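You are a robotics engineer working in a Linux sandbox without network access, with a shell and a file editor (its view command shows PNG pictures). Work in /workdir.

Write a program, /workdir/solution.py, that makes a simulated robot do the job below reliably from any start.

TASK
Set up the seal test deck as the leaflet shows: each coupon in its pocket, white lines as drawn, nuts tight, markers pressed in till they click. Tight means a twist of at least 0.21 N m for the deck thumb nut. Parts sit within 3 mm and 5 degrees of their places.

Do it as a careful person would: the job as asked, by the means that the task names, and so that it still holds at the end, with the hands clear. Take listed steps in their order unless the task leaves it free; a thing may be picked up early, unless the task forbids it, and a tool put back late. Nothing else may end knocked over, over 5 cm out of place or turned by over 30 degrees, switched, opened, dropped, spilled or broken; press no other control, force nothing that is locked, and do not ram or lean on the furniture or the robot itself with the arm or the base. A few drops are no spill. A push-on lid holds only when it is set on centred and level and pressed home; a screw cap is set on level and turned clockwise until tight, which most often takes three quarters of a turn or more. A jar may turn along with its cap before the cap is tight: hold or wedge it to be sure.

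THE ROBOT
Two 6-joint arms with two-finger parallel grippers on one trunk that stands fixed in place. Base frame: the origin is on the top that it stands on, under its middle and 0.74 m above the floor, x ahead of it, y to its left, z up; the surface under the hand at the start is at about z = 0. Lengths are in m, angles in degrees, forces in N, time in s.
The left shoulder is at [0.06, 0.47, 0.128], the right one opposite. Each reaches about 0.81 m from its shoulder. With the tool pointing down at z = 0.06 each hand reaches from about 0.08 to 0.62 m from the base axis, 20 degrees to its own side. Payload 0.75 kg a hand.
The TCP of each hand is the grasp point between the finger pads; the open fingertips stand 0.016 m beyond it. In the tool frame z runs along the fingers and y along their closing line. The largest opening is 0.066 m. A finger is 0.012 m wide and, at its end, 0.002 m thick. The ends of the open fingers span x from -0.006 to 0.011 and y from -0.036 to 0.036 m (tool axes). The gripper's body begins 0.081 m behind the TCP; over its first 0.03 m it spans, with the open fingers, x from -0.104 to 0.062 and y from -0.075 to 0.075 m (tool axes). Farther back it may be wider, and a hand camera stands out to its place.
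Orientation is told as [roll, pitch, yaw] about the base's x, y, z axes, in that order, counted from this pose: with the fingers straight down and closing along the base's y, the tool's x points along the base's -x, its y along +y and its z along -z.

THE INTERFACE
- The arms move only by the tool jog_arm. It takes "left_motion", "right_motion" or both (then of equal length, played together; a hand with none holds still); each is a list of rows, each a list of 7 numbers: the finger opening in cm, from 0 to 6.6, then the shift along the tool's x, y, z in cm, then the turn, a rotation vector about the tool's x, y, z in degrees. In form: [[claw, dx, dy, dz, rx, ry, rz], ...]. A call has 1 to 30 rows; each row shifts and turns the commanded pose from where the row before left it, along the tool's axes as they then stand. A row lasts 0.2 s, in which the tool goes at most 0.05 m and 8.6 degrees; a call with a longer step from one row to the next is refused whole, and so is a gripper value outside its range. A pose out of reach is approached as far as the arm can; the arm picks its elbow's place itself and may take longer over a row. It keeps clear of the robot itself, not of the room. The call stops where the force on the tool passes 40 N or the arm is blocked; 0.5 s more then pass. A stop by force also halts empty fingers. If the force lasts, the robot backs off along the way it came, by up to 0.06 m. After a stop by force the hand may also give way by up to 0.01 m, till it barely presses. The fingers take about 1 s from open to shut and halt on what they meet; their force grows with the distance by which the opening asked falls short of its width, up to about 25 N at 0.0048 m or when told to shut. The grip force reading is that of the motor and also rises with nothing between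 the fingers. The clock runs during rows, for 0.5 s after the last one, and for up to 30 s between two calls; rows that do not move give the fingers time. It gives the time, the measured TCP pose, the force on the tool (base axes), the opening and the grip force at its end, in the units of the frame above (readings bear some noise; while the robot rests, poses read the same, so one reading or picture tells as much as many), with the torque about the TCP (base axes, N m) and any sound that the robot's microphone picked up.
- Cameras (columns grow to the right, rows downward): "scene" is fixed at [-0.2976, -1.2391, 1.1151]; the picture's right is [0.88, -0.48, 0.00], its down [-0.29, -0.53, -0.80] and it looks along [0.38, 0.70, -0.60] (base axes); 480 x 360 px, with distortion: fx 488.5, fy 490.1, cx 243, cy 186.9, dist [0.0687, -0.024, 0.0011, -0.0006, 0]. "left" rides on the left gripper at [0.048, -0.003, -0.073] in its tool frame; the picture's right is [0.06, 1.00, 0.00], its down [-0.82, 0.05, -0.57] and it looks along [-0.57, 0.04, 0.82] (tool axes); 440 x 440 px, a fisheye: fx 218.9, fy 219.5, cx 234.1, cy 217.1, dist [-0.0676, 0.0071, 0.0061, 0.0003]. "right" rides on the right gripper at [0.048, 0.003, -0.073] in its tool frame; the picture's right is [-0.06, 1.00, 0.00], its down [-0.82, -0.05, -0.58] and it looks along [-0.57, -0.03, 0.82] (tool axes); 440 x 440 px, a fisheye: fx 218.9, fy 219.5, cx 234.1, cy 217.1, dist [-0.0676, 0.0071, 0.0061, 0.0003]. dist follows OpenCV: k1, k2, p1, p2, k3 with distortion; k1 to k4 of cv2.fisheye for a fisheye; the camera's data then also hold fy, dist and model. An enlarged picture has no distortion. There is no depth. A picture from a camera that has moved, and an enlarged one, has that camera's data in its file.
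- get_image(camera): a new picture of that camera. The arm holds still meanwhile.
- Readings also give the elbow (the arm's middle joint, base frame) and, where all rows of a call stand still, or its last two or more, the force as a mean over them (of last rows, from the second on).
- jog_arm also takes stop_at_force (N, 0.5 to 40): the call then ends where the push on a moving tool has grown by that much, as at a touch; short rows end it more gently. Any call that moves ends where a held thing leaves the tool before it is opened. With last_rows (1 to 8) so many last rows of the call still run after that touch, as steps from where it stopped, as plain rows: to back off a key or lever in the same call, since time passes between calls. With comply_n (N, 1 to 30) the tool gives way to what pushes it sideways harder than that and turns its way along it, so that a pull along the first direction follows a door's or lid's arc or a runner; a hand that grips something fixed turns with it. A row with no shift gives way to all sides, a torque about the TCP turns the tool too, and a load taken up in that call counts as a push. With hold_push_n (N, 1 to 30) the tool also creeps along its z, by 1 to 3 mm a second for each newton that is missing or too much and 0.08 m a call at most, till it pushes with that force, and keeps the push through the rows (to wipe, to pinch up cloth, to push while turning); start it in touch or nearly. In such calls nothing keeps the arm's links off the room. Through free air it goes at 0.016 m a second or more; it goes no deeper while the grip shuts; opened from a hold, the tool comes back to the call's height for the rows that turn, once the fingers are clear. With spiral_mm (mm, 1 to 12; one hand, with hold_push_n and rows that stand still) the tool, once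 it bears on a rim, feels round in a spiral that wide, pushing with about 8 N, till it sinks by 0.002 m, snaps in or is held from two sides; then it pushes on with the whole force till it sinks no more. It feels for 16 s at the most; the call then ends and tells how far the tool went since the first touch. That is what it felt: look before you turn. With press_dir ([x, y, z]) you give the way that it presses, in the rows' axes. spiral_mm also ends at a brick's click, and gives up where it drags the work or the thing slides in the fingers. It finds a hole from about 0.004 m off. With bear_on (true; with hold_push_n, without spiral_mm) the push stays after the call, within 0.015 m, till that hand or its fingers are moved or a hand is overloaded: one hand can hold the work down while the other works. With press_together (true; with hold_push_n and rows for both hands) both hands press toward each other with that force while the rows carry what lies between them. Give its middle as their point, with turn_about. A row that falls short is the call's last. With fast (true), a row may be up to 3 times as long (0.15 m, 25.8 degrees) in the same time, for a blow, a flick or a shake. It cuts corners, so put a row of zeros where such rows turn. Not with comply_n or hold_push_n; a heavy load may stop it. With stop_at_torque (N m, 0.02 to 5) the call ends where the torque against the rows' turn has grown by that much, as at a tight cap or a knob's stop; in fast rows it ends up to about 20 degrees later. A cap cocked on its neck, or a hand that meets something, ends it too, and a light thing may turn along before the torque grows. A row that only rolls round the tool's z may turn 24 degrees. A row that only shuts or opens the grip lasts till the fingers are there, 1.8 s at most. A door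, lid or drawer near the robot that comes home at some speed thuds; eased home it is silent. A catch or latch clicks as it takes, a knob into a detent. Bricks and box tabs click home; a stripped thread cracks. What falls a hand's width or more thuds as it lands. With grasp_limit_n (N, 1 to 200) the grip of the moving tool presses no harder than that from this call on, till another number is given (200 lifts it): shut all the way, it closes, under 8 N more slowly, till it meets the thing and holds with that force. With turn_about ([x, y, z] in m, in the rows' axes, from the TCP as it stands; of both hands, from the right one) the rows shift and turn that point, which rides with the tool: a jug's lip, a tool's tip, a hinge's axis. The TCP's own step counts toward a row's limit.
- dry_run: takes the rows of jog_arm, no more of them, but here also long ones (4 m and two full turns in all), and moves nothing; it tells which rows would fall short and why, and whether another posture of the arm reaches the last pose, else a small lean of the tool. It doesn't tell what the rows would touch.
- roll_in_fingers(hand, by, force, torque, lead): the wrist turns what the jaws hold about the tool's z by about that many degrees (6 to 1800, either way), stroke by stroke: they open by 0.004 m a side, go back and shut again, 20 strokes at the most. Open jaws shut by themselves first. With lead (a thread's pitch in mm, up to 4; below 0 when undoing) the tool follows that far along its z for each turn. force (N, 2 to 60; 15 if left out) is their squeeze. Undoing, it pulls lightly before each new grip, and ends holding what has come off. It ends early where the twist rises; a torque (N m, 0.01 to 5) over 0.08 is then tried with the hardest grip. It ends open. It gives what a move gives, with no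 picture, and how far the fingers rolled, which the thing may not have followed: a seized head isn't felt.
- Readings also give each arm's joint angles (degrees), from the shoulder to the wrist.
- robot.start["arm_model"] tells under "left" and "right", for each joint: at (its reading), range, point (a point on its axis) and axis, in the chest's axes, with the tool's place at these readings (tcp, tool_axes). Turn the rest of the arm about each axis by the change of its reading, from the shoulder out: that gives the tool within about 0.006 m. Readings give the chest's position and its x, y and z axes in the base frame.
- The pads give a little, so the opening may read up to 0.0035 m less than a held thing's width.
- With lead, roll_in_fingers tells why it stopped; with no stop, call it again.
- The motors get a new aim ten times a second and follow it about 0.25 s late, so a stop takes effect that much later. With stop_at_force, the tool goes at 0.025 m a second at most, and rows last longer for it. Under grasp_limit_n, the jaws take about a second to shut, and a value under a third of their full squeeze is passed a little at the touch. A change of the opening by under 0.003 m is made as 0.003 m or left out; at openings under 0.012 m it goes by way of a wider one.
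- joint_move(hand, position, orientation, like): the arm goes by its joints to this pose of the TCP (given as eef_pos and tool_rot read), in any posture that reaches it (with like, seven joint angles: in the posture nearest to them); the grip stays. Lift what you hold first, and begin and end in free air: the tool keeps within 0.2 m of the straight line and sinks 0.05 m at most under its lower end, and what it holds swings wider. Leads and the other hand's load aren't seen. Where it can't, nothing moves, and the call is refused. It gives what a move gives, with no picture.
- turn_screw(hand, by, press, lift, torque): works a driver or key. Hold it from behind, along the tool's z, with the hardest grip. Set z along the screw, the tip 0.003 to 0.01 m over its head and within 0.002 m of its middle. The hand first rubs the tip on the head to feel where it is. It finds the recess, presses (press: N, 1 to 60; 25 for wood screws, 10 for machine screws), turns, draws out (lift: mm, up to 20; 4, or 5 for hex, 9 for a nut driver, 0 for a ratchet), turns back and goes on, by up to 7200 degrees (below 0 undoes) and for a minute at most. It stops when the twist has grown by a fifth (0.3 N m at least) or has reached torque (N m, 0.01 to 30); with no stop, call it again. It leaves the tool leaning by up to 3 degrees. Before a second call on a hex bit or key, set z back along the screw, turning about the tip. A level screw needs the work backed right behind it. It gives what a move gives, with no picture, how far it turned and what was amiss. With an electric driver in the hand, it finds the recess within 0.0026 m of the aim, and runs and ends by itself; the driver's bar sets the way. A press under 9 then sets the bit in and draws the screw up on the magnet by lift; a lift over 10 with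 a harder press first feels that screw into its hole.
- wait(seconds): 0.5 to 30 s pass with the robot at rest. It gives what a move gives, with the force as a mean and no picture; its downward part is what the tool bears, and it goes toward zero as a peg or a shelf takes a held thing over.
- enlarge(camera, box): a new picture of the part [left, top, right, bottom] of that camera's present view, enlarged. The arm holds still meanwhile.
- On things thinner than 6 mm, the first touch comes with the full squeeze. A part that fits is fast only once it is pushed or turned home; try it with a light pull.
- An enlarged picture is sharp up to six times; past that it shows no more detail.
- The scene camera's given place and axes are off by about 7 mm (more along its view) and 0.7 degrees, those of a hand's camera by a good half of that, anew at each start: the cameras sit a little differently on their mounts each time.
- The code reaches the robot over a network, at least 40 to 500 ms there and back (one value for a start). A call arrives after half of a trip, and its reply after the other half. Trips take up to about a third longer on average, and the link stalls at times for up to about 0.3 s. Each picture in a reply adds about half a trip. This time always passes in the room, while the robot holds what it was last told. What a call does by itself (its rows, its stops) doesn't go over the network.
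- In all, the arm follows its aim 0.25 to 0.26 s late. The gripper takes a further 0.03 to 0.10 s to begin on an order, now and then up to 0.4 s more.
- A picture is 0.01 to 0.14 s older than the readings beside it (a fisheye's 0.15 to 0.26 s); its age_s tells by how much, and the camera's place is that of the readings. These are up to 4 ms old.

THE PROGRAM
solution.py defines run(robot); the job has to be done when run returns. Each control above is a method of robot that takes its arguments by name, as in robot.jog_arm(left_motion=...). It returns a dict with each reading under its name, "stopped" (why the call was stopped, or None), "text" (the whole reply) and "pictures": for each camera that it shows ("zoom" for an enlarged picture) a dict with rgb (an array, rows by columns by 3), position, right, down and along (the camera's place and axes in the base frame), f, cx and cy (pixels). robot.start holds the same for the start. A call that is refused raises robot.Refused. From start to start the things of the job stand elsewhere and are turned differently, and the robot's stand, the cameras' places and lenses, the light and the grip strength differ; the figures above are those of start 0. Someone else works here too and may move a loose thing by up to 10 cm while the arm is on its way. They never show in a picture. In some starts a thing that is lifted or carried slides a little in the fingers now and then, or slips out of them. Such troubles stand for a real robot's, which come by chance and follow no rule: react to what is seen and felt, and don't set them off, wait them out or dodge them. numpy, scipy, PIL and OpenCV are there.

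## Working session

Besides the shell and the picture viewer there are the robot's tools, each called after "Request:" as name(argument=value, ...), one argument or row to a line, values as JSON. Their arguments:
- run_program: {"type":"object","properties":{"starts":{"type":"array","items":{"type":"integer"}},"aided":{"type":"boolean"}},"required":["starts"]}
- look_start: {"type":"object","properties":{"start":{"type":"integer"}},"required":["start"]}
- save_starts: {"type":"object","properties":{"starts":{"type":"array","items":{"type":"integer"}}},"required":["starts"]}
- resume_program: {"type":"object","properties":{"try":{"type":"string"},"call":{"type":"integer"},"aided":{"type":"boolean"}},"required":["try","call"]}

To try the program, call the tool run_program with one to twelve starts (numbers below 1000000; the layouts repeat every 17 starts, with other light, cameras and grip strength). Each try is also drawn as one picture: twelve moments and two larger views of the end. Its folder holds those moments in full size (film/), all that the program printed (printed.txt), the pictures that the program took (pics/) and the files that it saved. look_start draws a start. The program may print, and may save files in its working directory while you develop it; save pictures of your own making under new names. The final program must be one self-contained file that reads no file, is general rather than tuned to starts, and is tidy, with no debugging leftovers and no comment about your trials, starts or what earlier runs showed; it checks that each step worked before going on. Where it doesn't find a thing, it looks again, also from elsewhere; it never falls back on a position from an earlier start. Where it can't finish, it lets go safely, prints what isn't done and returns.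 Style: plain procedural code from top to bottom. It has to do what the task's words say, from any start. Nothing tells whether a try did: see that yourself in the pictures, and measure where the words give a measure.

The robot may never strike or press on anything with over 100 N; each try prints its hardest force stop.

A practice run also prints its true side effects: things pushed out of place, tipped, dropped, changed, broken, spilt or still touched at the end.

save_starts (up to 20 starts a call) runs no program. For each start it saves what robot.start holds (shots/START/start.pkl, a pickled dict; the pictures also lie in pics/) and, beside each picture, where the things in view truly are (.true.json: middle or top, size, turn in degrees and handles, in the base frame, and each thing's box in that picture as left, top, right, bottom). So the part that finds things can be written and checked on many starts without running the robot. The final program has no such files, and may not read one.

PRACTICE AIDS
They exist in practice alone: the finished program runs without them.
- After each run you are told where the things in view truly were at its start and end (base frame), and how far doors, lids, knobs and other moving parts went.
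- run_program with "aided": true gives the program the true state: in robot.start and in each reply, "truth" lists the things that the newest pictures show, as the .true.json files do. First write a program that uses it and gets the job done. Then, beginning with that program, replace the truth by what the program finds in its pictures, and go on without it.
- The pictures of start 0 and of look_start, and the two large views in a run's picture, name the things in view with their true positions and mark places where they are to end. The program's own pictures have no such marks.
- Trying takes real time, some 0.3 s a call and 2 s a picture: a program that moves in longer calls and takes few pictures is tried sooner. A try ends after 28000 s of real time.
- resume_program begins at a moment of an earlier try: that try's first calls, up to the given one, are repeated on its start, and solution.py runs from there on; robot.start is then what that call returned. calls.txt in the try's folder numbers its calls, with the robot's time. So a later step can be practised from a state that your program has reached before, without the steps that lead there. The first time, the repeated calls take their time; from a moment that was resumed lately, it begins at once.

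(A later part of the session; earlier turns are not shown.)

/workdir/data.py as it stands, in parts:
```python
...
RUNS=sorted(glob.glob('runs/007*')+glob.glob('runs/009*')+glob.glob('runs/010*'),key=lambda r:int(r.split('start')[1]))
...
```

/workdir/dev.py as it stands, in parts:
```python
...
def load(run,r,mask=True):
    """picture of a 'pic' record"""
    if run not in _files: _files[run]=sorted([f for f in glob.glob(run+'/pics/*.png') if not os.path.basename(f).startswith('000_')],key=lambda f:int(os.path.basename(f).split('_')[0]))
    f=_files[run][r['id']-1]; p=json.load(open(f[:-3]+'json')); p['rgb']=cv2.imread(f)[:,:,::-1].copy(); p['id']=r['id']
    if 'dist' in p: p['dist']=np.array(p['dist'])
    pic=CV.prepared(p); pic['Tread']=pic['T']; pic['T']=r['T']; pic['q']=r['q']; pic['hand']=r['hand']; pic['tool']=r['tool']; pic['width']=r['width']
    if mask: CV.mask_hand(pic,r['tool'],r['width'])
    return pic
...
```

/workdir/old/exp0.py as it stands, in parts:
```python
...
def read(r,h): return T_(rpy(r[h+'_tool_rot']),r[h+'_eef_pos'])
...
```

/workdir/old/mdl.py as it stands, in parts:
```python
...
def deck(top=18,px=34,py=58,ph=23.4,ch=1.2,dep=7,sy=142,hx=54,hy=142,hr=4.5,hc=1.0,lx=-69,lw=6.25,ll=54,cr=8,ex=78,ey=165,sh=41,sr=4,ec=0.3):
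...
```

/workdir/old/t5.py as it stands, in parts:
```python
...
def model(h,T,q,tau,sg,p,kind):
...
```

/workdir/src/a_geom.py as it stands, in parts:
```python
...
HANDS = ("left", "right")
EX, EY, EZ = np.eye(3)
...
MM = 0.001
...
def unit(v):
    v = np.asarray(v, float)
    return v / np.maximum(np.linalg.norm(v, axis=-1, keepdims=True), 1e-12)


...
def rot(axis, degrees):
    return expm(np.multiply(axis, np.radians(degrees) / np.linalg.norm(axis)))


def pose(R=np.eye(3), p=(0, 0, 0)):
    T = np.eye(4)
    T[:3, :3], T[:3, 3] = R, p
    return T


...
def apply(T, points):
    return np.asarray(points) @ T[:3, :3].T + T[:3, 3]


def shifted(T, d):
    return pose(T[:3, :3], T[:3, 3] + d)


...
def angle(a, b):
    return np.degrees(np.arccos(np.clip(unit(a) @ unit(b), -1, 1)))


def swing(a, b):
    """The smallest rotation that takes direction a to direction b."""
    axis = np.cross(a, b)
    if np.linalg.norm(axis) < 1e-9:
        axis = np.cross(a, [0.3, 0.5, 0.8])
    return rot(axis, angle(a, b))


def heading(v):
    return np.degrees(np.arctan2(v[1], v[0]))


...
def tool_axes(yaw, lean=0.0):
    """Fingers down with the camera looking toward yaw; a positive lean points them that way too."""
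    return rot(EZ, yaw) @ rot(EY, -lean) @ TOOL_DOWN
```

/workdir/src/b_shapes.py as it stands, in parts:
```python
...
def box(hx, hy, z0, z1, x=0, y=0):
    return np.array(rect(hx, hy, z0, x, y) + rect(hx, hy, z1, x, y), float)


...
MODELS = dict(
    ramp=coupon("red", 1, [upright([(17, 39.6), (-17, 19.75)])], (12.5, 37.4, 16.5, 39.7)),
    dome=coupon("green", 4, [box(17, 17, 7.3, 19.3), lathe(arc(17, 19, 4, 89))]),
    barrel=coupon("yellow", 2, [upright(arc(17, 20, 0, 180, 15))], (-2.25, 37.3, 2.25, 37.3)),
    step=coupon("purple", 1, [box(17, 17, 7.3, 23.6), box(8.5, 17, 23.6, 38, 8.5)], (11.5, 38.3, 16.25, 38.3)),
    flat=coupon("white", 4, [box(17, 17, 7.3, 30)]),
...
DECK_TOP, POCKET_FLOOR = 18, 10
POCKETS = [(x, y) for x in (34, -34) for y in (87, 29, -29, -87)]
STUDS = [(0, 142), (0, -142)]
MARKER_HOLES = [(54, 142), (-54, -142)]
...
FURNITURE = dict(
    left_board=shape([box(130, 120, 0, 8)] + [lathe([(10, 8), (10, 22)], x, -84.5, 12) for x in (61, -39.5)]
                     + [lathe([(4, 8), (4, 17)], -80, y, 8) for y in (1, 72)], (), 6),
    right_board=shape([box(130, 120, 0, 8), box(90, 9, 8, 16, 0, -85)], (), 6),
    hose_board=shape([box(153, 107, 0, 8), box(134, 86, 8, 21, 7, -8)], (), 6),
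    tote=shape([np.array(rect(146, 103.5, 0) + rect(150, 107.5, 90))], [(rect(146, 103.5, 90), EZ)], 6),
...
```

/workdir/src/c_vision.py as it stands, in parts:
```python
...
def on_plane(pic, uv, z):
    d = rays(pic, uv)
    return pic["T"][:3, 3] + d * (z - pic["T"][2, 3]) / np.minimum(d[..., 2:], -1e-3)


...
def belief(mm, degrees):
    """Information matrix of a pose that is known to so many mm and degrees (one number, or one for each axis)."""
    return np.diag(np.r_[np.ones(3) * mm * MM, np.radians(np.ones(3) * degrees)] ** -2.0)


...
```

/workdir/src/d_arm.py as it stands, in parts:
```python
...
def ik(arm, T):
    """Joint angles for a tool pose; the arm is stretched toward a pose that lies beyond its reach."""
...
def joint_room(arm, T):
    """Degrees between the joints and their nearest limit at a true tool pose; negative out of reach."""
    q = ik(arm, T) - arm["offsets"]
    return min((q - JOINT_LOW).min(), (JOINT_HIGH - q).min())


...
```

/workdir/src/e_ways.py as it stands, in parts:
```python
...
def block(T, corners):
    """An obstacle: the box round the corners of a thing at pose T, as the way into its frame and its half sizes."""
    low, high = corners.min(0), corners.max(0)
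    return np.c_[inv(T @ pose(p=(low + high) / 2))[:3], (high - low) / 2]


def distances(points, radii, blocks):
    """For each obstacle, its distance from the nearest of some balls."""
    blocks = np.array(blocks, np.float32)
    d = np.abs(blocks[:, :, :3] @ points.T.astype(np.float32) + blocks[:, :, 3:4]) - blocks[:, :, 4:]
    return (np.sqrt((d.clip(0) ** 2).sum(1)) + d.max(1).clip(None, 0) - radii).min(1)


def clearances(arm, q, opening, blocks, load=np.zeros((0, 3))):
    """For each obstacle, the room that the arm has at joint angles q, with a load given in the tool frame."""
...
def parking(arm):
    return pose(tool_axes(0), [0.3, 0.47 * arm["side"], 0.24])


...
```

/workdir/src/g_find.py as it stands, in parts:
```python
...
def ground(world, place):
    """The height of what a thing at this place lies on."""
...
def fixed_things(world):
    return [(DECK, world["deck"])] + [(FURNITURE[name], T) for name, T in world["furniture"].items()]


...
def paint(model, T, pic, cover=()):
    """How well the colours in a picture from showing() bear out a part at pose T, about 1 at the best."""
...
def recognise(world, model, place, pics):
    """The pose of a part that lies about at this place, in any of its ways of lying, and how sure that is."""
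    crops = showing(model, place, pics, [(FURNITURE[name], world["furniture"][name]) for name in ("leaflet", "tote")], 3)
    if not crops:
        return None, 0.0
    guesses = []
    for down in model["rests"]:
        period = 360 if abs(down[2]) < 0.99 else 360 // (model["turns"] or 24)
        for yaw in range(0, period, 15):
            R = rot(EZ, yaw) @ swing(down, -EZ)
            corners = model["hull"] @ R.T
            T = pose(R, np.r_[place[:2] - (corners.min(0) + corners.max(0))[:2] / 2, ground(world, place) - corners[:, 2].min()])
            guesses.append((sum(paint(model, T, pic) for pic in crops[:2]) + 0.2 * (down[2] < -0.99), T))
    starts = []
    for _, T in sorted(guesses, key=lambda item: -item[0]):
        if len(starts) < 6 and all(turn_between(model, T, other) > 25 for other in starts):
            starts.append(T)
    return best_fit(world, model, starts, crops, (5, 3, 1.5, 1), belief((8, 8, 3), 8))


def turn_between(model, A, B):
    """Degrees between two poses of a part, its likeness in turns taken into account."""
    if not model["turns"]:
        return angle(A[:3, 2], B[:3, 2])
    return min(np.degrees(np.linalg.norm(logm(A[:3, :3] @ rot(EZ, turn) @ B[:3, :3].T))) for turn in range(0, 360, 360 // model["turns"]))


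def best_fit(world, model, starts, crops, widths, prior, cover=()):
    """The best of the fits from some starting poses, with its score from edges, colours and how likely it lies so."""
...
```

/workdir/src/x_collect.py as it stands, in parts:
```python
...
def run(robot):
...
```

View /workdir/v/a.png

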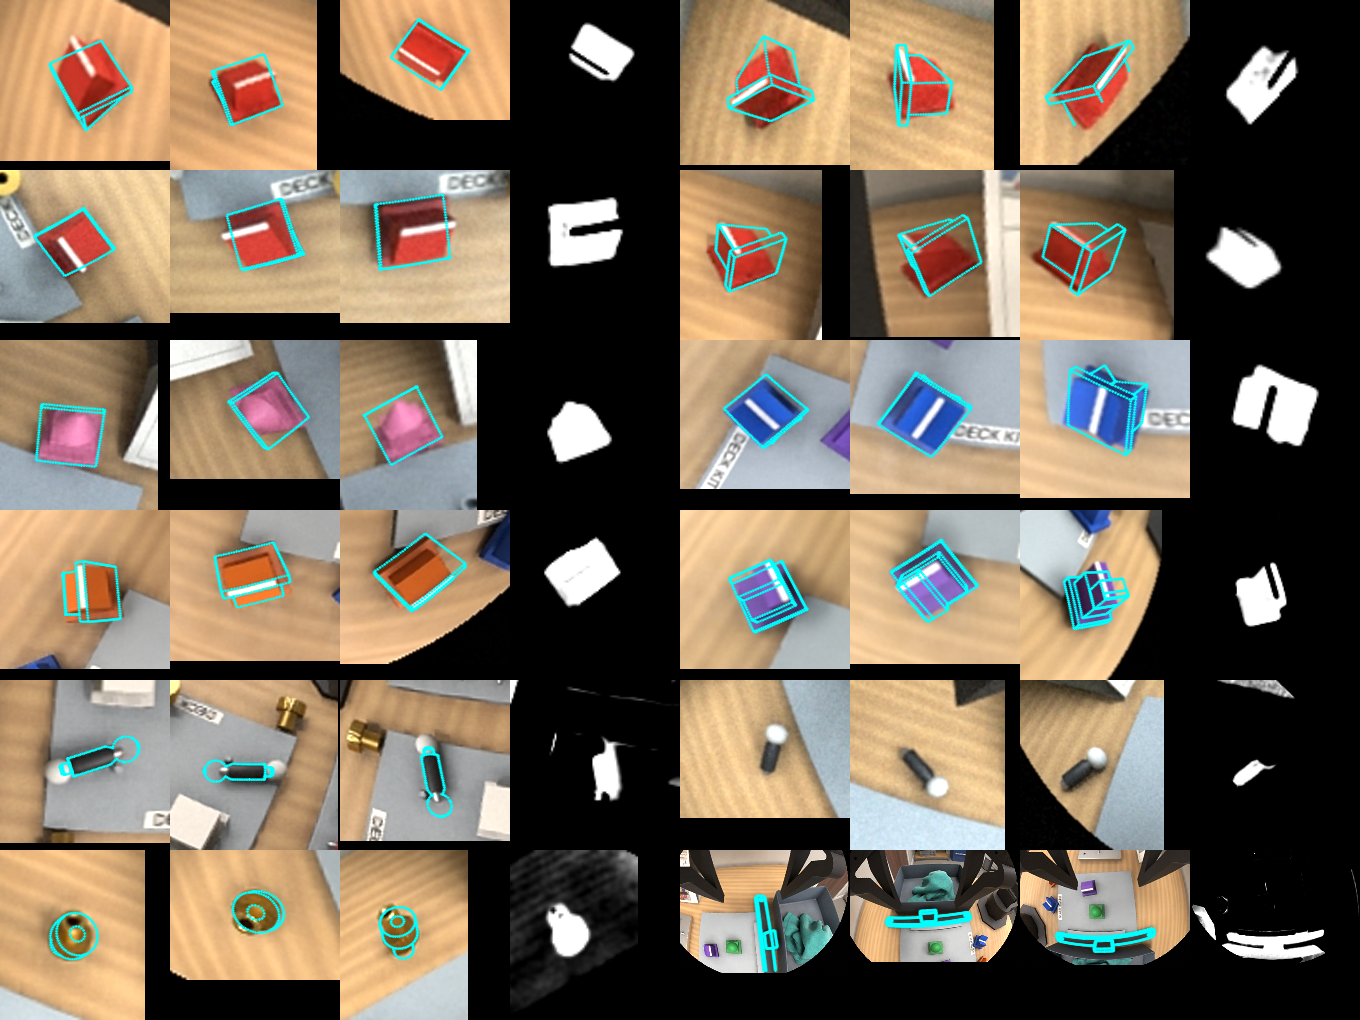

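```bash
cd /workdir && python3 - <<'E'
s=open('src/g_find.py').read()
a=s.index('    guesses = []'); b=s.index('def turn_between')
s=s[:a]+'''    floor = ground(world, place)
    for _ in range(3):
        place = np.mean([centre_of_colour(pic, np.r_[place[:2], floor + 0.015], 0.6 * np.ptp(model["hull"][:, 0]) + 0.008) for pic in crops], 0)
    centre = model["solids"][0].mean(0) if model["kind"] == "marker" else model["middle"]
    starts = []
    for down in model["rests"]:
        guesses = []
        for yaw in range(0, 360 if abs(down[2]) < 0.99 else 360 // (model["turns"] or 24), 15):
            R = rot(EZ, yaw) @ swing(down, -EZ)
            T = pose(R, np.r_[(place - R @ centre)[:2], floor - (model["hull"] @ R[2]).min()])
            guesses.append((sum(paint(model, T, pic) for pic in crops[:2]), T))
        T = max(guesses, key=lambda item: item[0])[1]
        turns = (0, 180) if not model["turns"] and len(guesses) > 1 else range(0, 15 * len(guesses), 90) if down[2] < -0.99 else [0]
        starts += [pose(rot(EZ, turn), place) @ shifted(T, -place) for turn in turns]
    return best_fit(world, model, starts, crops, (5, 3, 1.5, 1), belief((8, 8, 3), 8))


def centre_of_colour(pic, place, radius):
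    """The middle of the colour within radius of a place, at that place's height."""
    rows, columns = np.nonzero(pic["like"] * pic["free"] > 0.5)
    points = on_plane(pic, np.c_[columns, rows], place[2])
    points = points[np.linalg.norm(points - place, axis=1) < radius]
    return points.mean(0) if len(points) else place


'''+s[b:]
open('src/g_find.py','w').write(s)
E
export OMP_NUM_THREADS=1 OPENBLAS_NUM_THREADS=1; time python3 t2.py
```

```text
17 tote [1. 2.] ramp 0.85 dome 0.89 barr 0.94 step 1.00 groo 1.02 ridg 0.90 cone 0.89 flat 0.95 (0.63) bar 0.79 (0.55) nut 0.76 nut 0.73 mark 0.96 mark 0.74 8s
18 tote [ 1. -3.] ramp 1.01 dome 0.92 barr 0.95 step 1.00 groo 0.96 ridg 0.89 cone 0.88 flat 0.83 bar 0.71 nut 0.78 nut 0.72 mark 0.89 mark 0.88 8s
20 tote [-9.  1.] ramp 0.85 dome 0.91 barr 0.90 step 0.96 groo 0.96 ridg 0.88 cone 0.74 flat 0.89 bar 0.73 (0.49) nut 0.94 nut 0.85 mark 0.87 mark 0.79 8s
19 tote [-7.  0.] ramp 0.98 dome 0.84 barr 0.88 step 0.92 groo 0.87 ridg 0.83 cone 0.77 flat 0.87 bar 0.70 (0.49) nut 0.82 nut 0.80 mark 0.90 mark 0.76 8s
22 tote [-5. -5.] ramp 0.48 !11mm,112d dome 0.89 barr 0.95 step 0.93 groo 0.92 ridg 0.88 cone 0.87 flat 0.84 bar 0.70 (0.49) nut 0.88 nut 0.72 mark 0.82 mark 0.81 8s
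21 tote [-2.  6.] ramp 0.92 dome 0.80 barr 0.84 step 0.97 groo 0.82 ridg 0.86 cone 0.71 !4mm,13d flat 0.78 bar 0.66 (0.49) nut 0.85 nut 0.80 mark 0.92 mark 0.89 8s
23 ramp 0.91 dome 0.84 barr 0.92 step 0.95 groo 0.88 ridg 0.90 cone 0.66 !5mm,19d flat 0.83 bar 0.79 (0.76) nut 0.80 nut 0.76 mark 0.89 mark 0.41 !415mm,52d 7s
24 tote [-1.  4.] ramp 0.99 dome 0.94 barr 0.87 step 0.95 groo 0.97 ridg 0.93 cone 0.88 flat 0.88 bar 0.77 (0.47) nut 0.76 nut 0.74 mark 0.85 mark 0.77 8s
25 tote [ 2. -0.] ramp 0.90 dome 0.82 barr 0.91 step 0.91 groo 0.87 ridg 0.84 cone 0.93 flat 0.93 bar 0.67 (0.50) nut 0.94 nut 0.78 mark 0.83 mark 0.82 8s
26 tote [-6.  3.] ramp 0.98 dome 0.83 barr 0.92 step 0.84 groo 0.89 ridg 0.83 cone 0.89 flat 0.92 bar 0.68 (0.50) nut 0.81 nut 0.79 mark 0.86 mark 0.80 8s
27 tote [6. 2.] ramp 0.99 dome 0.95 barr 0.93 step 0.89 groo 0.94 ridg 0.92 cone 0.86 flat 0.96 bar 0.81 (0.58) nut 0.92 nut 0.82 mark 0.91 mark 0.85 8s
28 tote [7. 1.] ramp 0.93 dome 0.86 barr 0.86 step 0.90 groo 0.97 ridg 0.92 cone 0.88 flat 0.87 bar 0.72 (0.55) nut 0.87 nut 0.82 mark 0.85 mark 0.83 8s
29 tote [-5.  2.] ramp 0.97 dome 0.88 barr 0.91 step 1.00 groo 0.86 ridg 0.88 cone 0.89 flat 0.80 (0.66) bar 0.68 (0.48) nut 0.90 nut 0.86 mark 0.90 mark 0.75 !1mm,16d 8s
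30 tote [-3. -1.] ramp 0.94 dome 0.93 barr 0.89 step 0.94 groo 0.98 ridg 0.91 cone 0.84 flat 0.91 bar 0.80 !10mm,22d (0.63) nut 0.91 nut 0.51 !6mm,120d mark 0.88 mark 0.77 8s
31 tote [-2.  4.] ramp 0.99 dome 0.90 barr 0.88 step 0.92 groo 0.89 ridg 0.90 cone 0.81 flat 0.76 bar 0.77 (0.51) nut 0.97 nut 0.78 mark 0.84 mark 0.82 8s
32 tote [4. 3.] ramp 0.95 dome 0.82 barr 0.90 step 0.85 groo 0.83 ridg 0.84 cone 0.84 flat 0.83 bar 0.66 (0.49) nut 0.88 nut 0.68 mark 0.86 mark 0.72 (0.68) 8s
33 tote [7. 9.] ramp 0.84 dome 0.84 barr 0.85 step 0.85 groo 0.82 ridg 0.90 cone 0.87 flat 0.97 bar 0.73 (0.51) nut 0.85 nut 0.84 mark 0.84 mark 0.70 8s
real	1m15.817s
user	2m17.940s
sys	0m3.598s
```

```bash
cd /workdir && cat > src/h_plan.py <<'E'
from g_find import *
# ---------------------------------------------------------------- choosing grasps and where to set things down

def grip(height, width, pad, slants, quarters=(0, 2), cost=0.0, final=True):
    """Grasps with the pad point (mm, tool frame) on a part's axis, the fingers slanted against that axis."""
    return [dict(in_part=pose(rot(EZ, 90 * quarter) @ tool_axes(0, slant), EZ * height * MM) @ pose(p=np.multiply(pad, -MM)),
                 width=width * MM, cost=cost, final=final) for quarter in quarters for slant in slants]


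def both_ways(*slants):
    return [sign * slant for slant in slants for sign in (1, -1)]


TIP = (3.4, 0, 11)
GRASPS = dict(
    coupon=grip(15.5, 34, TIP, [0] + both_ways(10, 20, 30, 40, 50), range(4))
    + grip(3.8, 46, TIP, both_ways(105, 120, 135, 150), range(4), 1, False),
    nut=grip(21.5, 28.2, (0, 0, 2), [0], [0]) + grip(21.5, 28.2, (2.5, 0, 9), [0] + both_ways(12, 24, 36, 48, 60), [0], 0, False)
    + grip(7, 16.2, TIP, both_ways(115, 125, 135, 145), [0], 0, False),
    marker=grip(21, 14, (3.4, 0, 11.5), both_ways(38, 44, 50, 56), [0]),
    bar=grip(40, 12, (2, 0, 4), [0] + both_ways(10, 20, 30)) + grip(44, 48, (3, 0, 8), [0] + both_ways(15, 30, 45), (1, 3), 2))
GAP_TO_GRASP = 0.012
RELAY_COST = 2.5

ROOM = [block(np.eye(4), corners * MM) for corners in [box(900, 900, -100, 0), box(20, 420, 110, 210, 20)]]
ROOM += [block(pose(rot(EZ, turn), place), corners * MM) for turn in (0, 45) for place, corners in
         [((0, 0, 0), box(90, 40, 0, 600)), ((0, 0, 0), box(40, 90, 0, 600))]]
ROOM += [block(pose(rot(EZ, turn), (0.055, y, 0)), corners * MM) for turn in (0, 45) for y in (0.47, -0.47)
         for corners in (box(112, 48, 0, 30), box(48, 112, 0, 30), box(65, 65, 0, 130))]
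UNSEEN = [block(np.eye(4), corners * MM) for corners in (box(900, 900, 0, 75), box(170, 200, 0, 120, 360, -570))]
UNSEEN += [block(pose(rot(EY, 20), [0.52, 0, 0]), box(100, 340, 0, 285, 100) * MM)]


def obstacles(world, without=None):
    """Blocks for the table, the robot's body and all things known, the table first."""
    if world["furniture"] is None:
        return ROOM + UNSEEN
    things = [(model, T) for model, T in fixed_things(world) if model is not FURNITURE["leaflet"]]
    things += [(part["model"], part["T"]) for part in world["parts"] if part is not without and part["T"] is not None]
    return ROOM + [block(T, corners) for model, T in things for corners in model["solids"]] + [
        block(world["furniture"]["leaflet"] @ pose(rot(EY, 20), -EX * 0.0965), box(70, 210, 0, 282, 70) * MM),
        block(world["furniture"]["tote"], box(110, 70, 0, 120) * MM)]


def variants(model, T):
    """The poses in which a part looks as it does at T; a round part is rolled till its y is level."""
    if not model["turns"] and abs(T[2, 2]) < 0.9:
        T = T @ pose(rot(EZ, heading(T[2, :2])))
    return [T @ pose(rot(EZ, turn)) for turn in range(0, 360, 360 // (model["turns"] or 24))]


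def access(arm, T, opening, blocks):
    """What it costs to have the tool at T, and over it: little with joints and fingers well clear, inf if it can't be."""
    lean, cant = angle(T[:3, 2], -EZ), abs(90 - angle(T[:3, 1], EZ))
    if lean > 58 or cant > 27:
        return np.inf
    room = min(joint_room(arm, T), joint_room(arm, shifted(T, EZ * 0.03)))
    if room < 2:
        return np.inf
    space = clearances(arm, ik(arm, T), opening, blocks)
    if space.min() < -0.001:
        return np.inf
    tight = 1 - np.sort(space)[:3].clip(None, 0.012) / 0.012
    return 3 * (tight ** 3).sum() + 3 * max(0, 1 - room / 22) ** 2 + (lean / 45) ** 2 + (cant / 15) ** 2


def access_table(arms, model, T, blocks, spare=GAP_TO_GRASP):
    """For each hand and grasp the least cost of holding a part at pose T, and the variant of T that has it."""
    poses = variants(model, T)
    costs = np.array([[[access(arms[hand], P @ grasp["in_part"], grasp["width"] + spare, blocks) + grasp["cost"] / 2
                        for P in poses] for grasp in GRASPS[model["kind"]]] for hand in HANDS])
    return costs.min(2).ravel(), [poses[k] for k in costs.argmin(2).ravel()]


def relay_poses(world, part, blocks):
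    """Poses on the bare table, with room round them, that leave the part as upright as it is or more so."""
    model, spots, found = part["model"], [], []
    for y in (0.17, 0.06, -0.06, -0.17):
        places = [np.array([x, y + dy, 0.01]) for x in (0.17, 0.2, 0.23, 0.26) for dy in (0, -0.025, 0.025, -0.05, 0.05)]
        spots.append(max(places, key=lambda p: min(0.08, distances(p[None], 0, blocks[1:]).min()) - 0.1 * abs(p[0] - 0.22) - 0.1 * abs(p[1] - y)))
    rests = [down for down in model["rests"] if model["kind"] == "marker" and abs(down[2]) < 0.5
             or model["kind"] != "marker" and (down[2] < -0.99 or down[2] < 0.45 and part["T"][2, 2] < -0.4)]
    for spot in spots:
        for down in rests:
            if model["kind"] == "nut" and down[2] > -0.99:
                down = unit(down * [1, 1, 0])
            for yaw in range(0, 360 if down[2] > -0.99 else 360 // (model["turns"] or 24), 30):
                R = rot(EZ, yaw) @ swing(down, -EZ)
                T = pose(R, np.r_[(spot - R @ model["middle"])[:2], -(model["hull"] @ R[2]).min()])
                if distances(apply(T, model["edges"][::10, :3]), 0, blocks[1:]).min() > 0.012:
                    found.append(T)
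    return found


def plan(world, arms, part, goal):
    """The next move of a part toward its goal pose: hand, grasp, pose to take it in, pose to bring it to; or None."""
    model, blocks = part["model"], np.array(obstacles(world, part))
    grasps = GRASPS[model["kind"]] * 2
    pick, pick_poses = access_table(arms, model, part["T"], blocks)
    pick += part["doubts"]
    finish = access_table(arms, model, goal, blocks, 0.008)[0] + [0 if grasp["final"] else np.inf for grasp in grasps]
    onward, relays = np.full((1, len(grasps)), np.inf), []
    if (pick + finish).min() > pick.min() + finish.min() + RELAY_COST and pick.min() < np.inf:
        relays = relay_poses(world, part, blocks)
        table = np.array([access_table(arms, model, T, blocks)[0] for T in relays]).reshape(-1, len(grasps))
        for _ in range(2 * bool(relays)):
            onward = table + (table + np.minimum(finish, onward.min(0))).min(1, keepdims=True) + RELAY_COST
    total = pick + np.minimum(finish, onward.min(0))
    k = np.argmin(total)
    if total[k] == np.inf:
        return None
    final = finish[k] <= onward[:, k].min()
    return dict(arm=arms[HANDS[2 * k // len(grasps)]], index=k, grasp=grasps[k], T=pick_poses[k], final=final,
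                target=goal if final else relays[np.argmin(onward[:, k])], cost=total[k], pick=pick[k])


def goal_pose(x, y, z, yaw=0):
    return pose(rot(EZ, yaw), np.array([x, y, z]) * MM)


# The leaflet's steps in their order: each part, and its pose on the deck.
STEPS = [(name, goal_pose(*POCKETS[k], POCKET_FLOOR, yaw)) for name, k, yaw in
         [("ramp", 0, -90), ("dome", 1, 0), ("barrel", 2, 90), ("step", 3, 0),
          ("flat", 5, 0), ("groove", 4, 90), ("ridge", 6, 0), ("cone", 7, 0)]]
STEPS += [("bar", goal_pose(0, 0, DECK_TOP, 90))] + [("nut", goal_pose(x, y, DECK_TOP + 12)) for x, y in STUDS]
STEPS += [("marker", goal_pose(x, y, DECK_TOP - 7)) for x, y in MARKER_HOLES]
E
cat > t3.py <<'E'
from data import *
from h_plan import *
D=pickle.load(open('data.pkl','rb')); FO=pickle.load(open('found.pkl','rb')); REF=pickle.load(open('ref.pkl','rb'))
def world_of(run):
    world,out=FO[run]; world=dict(world); parts=[]
    src=[(r[0],r[1]) for r in REF[run]]
    if len(src)<13: src=[(n,T) for n,T,s in out]
    for n,T in src:
        if n=='bar': T=[o[1] for o in out if o[0]=='bar'][0]
        parts.append(dict(name=n,model=MODELS[n],T=T,done=False,doubts=0))
    world['parts']=parts
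    for a in D[run]['arms'].values(): a['q']=ik(a,parking(a))
    return world,D[run]['arms']
def one(run):
    world,arms=world_of(run); o=[]; t0=time.time()
    for n,g in STEPS:
        goal=world['deck']@g
        part=min([p for p in world['parts'] if p['name']==n and not p['done']],key=lambda p:np.linalg.norm(p['T'][:3,3]-goal[:3,3])); w=n[:4]+':'
        for k in range(4):
            m=plan(world,arms,part,goal)
            if m is None: w+='NONE'; break
            P=m['T']@m['grasp']['in_part']
            w+='%s%d'%(m['arm']['hand'][0].upper(),angle(P[:3,2],-EZ))+('(%.1f/%.1f)'%(m['pick'],m['cost']) if m['cost']>4 and k==0 else '')
            part['T']=m['target']
            if m['final']: break
        part['T']=goal; part['done']=True; o.append(w)
    print(run[-2:],' '.join(o),'%.0fs'%(time.time()-t0),flush=True)
if __name__=='__main__':
    from multiprocessing import Pool
    runs=[r for r in RUNS if len(sys.argv)<2 or r[-2:] in sys.argv[1:]]
    with Pool(2) as p: p.map(one,runs,1)
E
export OMP_NUM_THREADS=1 OPENBLAS_NUM_THREADS=1; time python3 t3.py
```

```text
18 ramp:L0 dome:R29 barr:L9 step:R0 flat:L9 groo:L30 ridg:R10 cone:L10 bar:R28 nut:L0 nut:L0R0 mark:L40(4.9/6.1) mark:L25(4.8/6.2) 4s
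19 ramp:L0 dome:R9 barr:L19 step:R0 flat:L0 groo:R20 ridg:R0 cone:L8 bar:R1 nut:L1 nut:L2R0 mark:L32(3.9/7.0) mark:NONE 4s
17 ramp:L13 dome:R7 barr:L19 step:R0 flat:L0 groo:R19 ridg:R0 cone:L20 bar:R1 nut:L1 nut:L55(1.5/10.8)L54R0 mark:L33(4.0/5.9) mark:L33(4.2/6.5) 8s
21 ramp:L11 dome:R17 barr:L19 step:R0 flat:L0 groo:R20 ridg:R0 cone:L20 bar:R9 nut:L1 nut:L1R0 mark:L33 mark:L33(2.8/4.7) 4s
20 ramp:L0 dome:R7 barr:L19 step:R0 flat:L0 groo:R9 ridg:R10 cone:L12 bar:R10 nut:L3 nut:L0R0 mark:L32(3.3/5.0) mark:NONE 4s
22 ramp:L9 dome:R21 barr:L19 step:R0 flat:L12 groo:R20 ridg:R0 cone:L29 bar:R10 nut:L0 nut:L22R0 mark:L21 mark:L30(6.9/9.7) 4s
23 ramp:L10 dome:R0 barr:L29 step:R0 flat:L5 groo:R9 ridg:R0 cone:L2R0 bar:R0 nut:L3 nut:L0R0 mark:L38(3.4/5.1) mark:NONE 6s
24 ramp:L0 dome:R29 barr:L9 step:R0 flat:L0 groo:R29 ridg:R0 cone:L9 bar:R19 nut:L6 nut:L7R0 mark:NONE mark:NONE 4s
25 ramp:L10 dome:R18 barr:L28 step:R1 flat:L1 groo:R13 ridg:R0 cone:L29 bar:R10 nut:L1 nut:L25R0 mark:L36(1.7/4.4) mark:L31(3.1/5.5) 4s
26 ramp:L0 dome:R8 barr:L19 step:R0 flat:L0 groo:R19 ridg:R30 cone:L19 bar:R9 nut:L0 nut:NONE mark:NONE mark:L32(7.3/9.3) 3s
28 ramp:L0 dome:R12 barr:L19 step:R0 flat:L0 groo:R20 ridg:R0 cone:L19 bar:R0 nut:L8 nut:L1R0 mark:NONE mark:L31(3.7/5.7) 4s
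27 ramp:L0 dome:R0L0 barr:L0 step:R9 flat:L12 groo:R0L0 ridg:R20 cone:L0 bar:R8(1.0/5.0)L0 nut:L1 nut:L1R0 mark:NONE mark:L33(2.8/4.4) 8s
29 ramp:L29(3.2/7.6)L0 dome:R19 barr:L19 step:R0 flat:L10 groo:R20 ridg:R0 cone:L19 bar:R9 nut:L0 nut:L2R0 mark:L44(3.4/4.5) mark:L17(2.9/4.6) 6s
30 ramp:L0 dome:R8 barr:L19 step:R0 flat:L0 groo:R16 ridg:R8 cone:L19 bar:R13 nut:L0 nut:NONE mark:L39(5.4/6.8) mark:L31(3.6/5.4) 3s
31 ramp:L9 dome:R9 barr:L19 step:R0 flat:L8 groo:R20 ridg:R0 cone:L29 bar:R10 nut:L9 nut:L7R0 mark:L38(3.8/5.2) mark:L32(2.3/4.4) 4s
32 ramp:L0 dome:R18 barr:L19 step:R0 flat:L0 groo:R19 ridg:R0 cone:L19 bar:R9 nut:L1 nut:L0R0 mark:L39(3.9/5.2) mark:NONE 4s
33 ramp:L0 dome:R20 barr:L19 step:R8 flat:L15 groo:R20 ridg:R0 cone:L29 bar:R9 nut:L2 nut:L1R0 mark:L37(3.2/4.6) mark:NONE 4s
real	0m41.115s
user	1m16.884s
sys	0m0.167s
```

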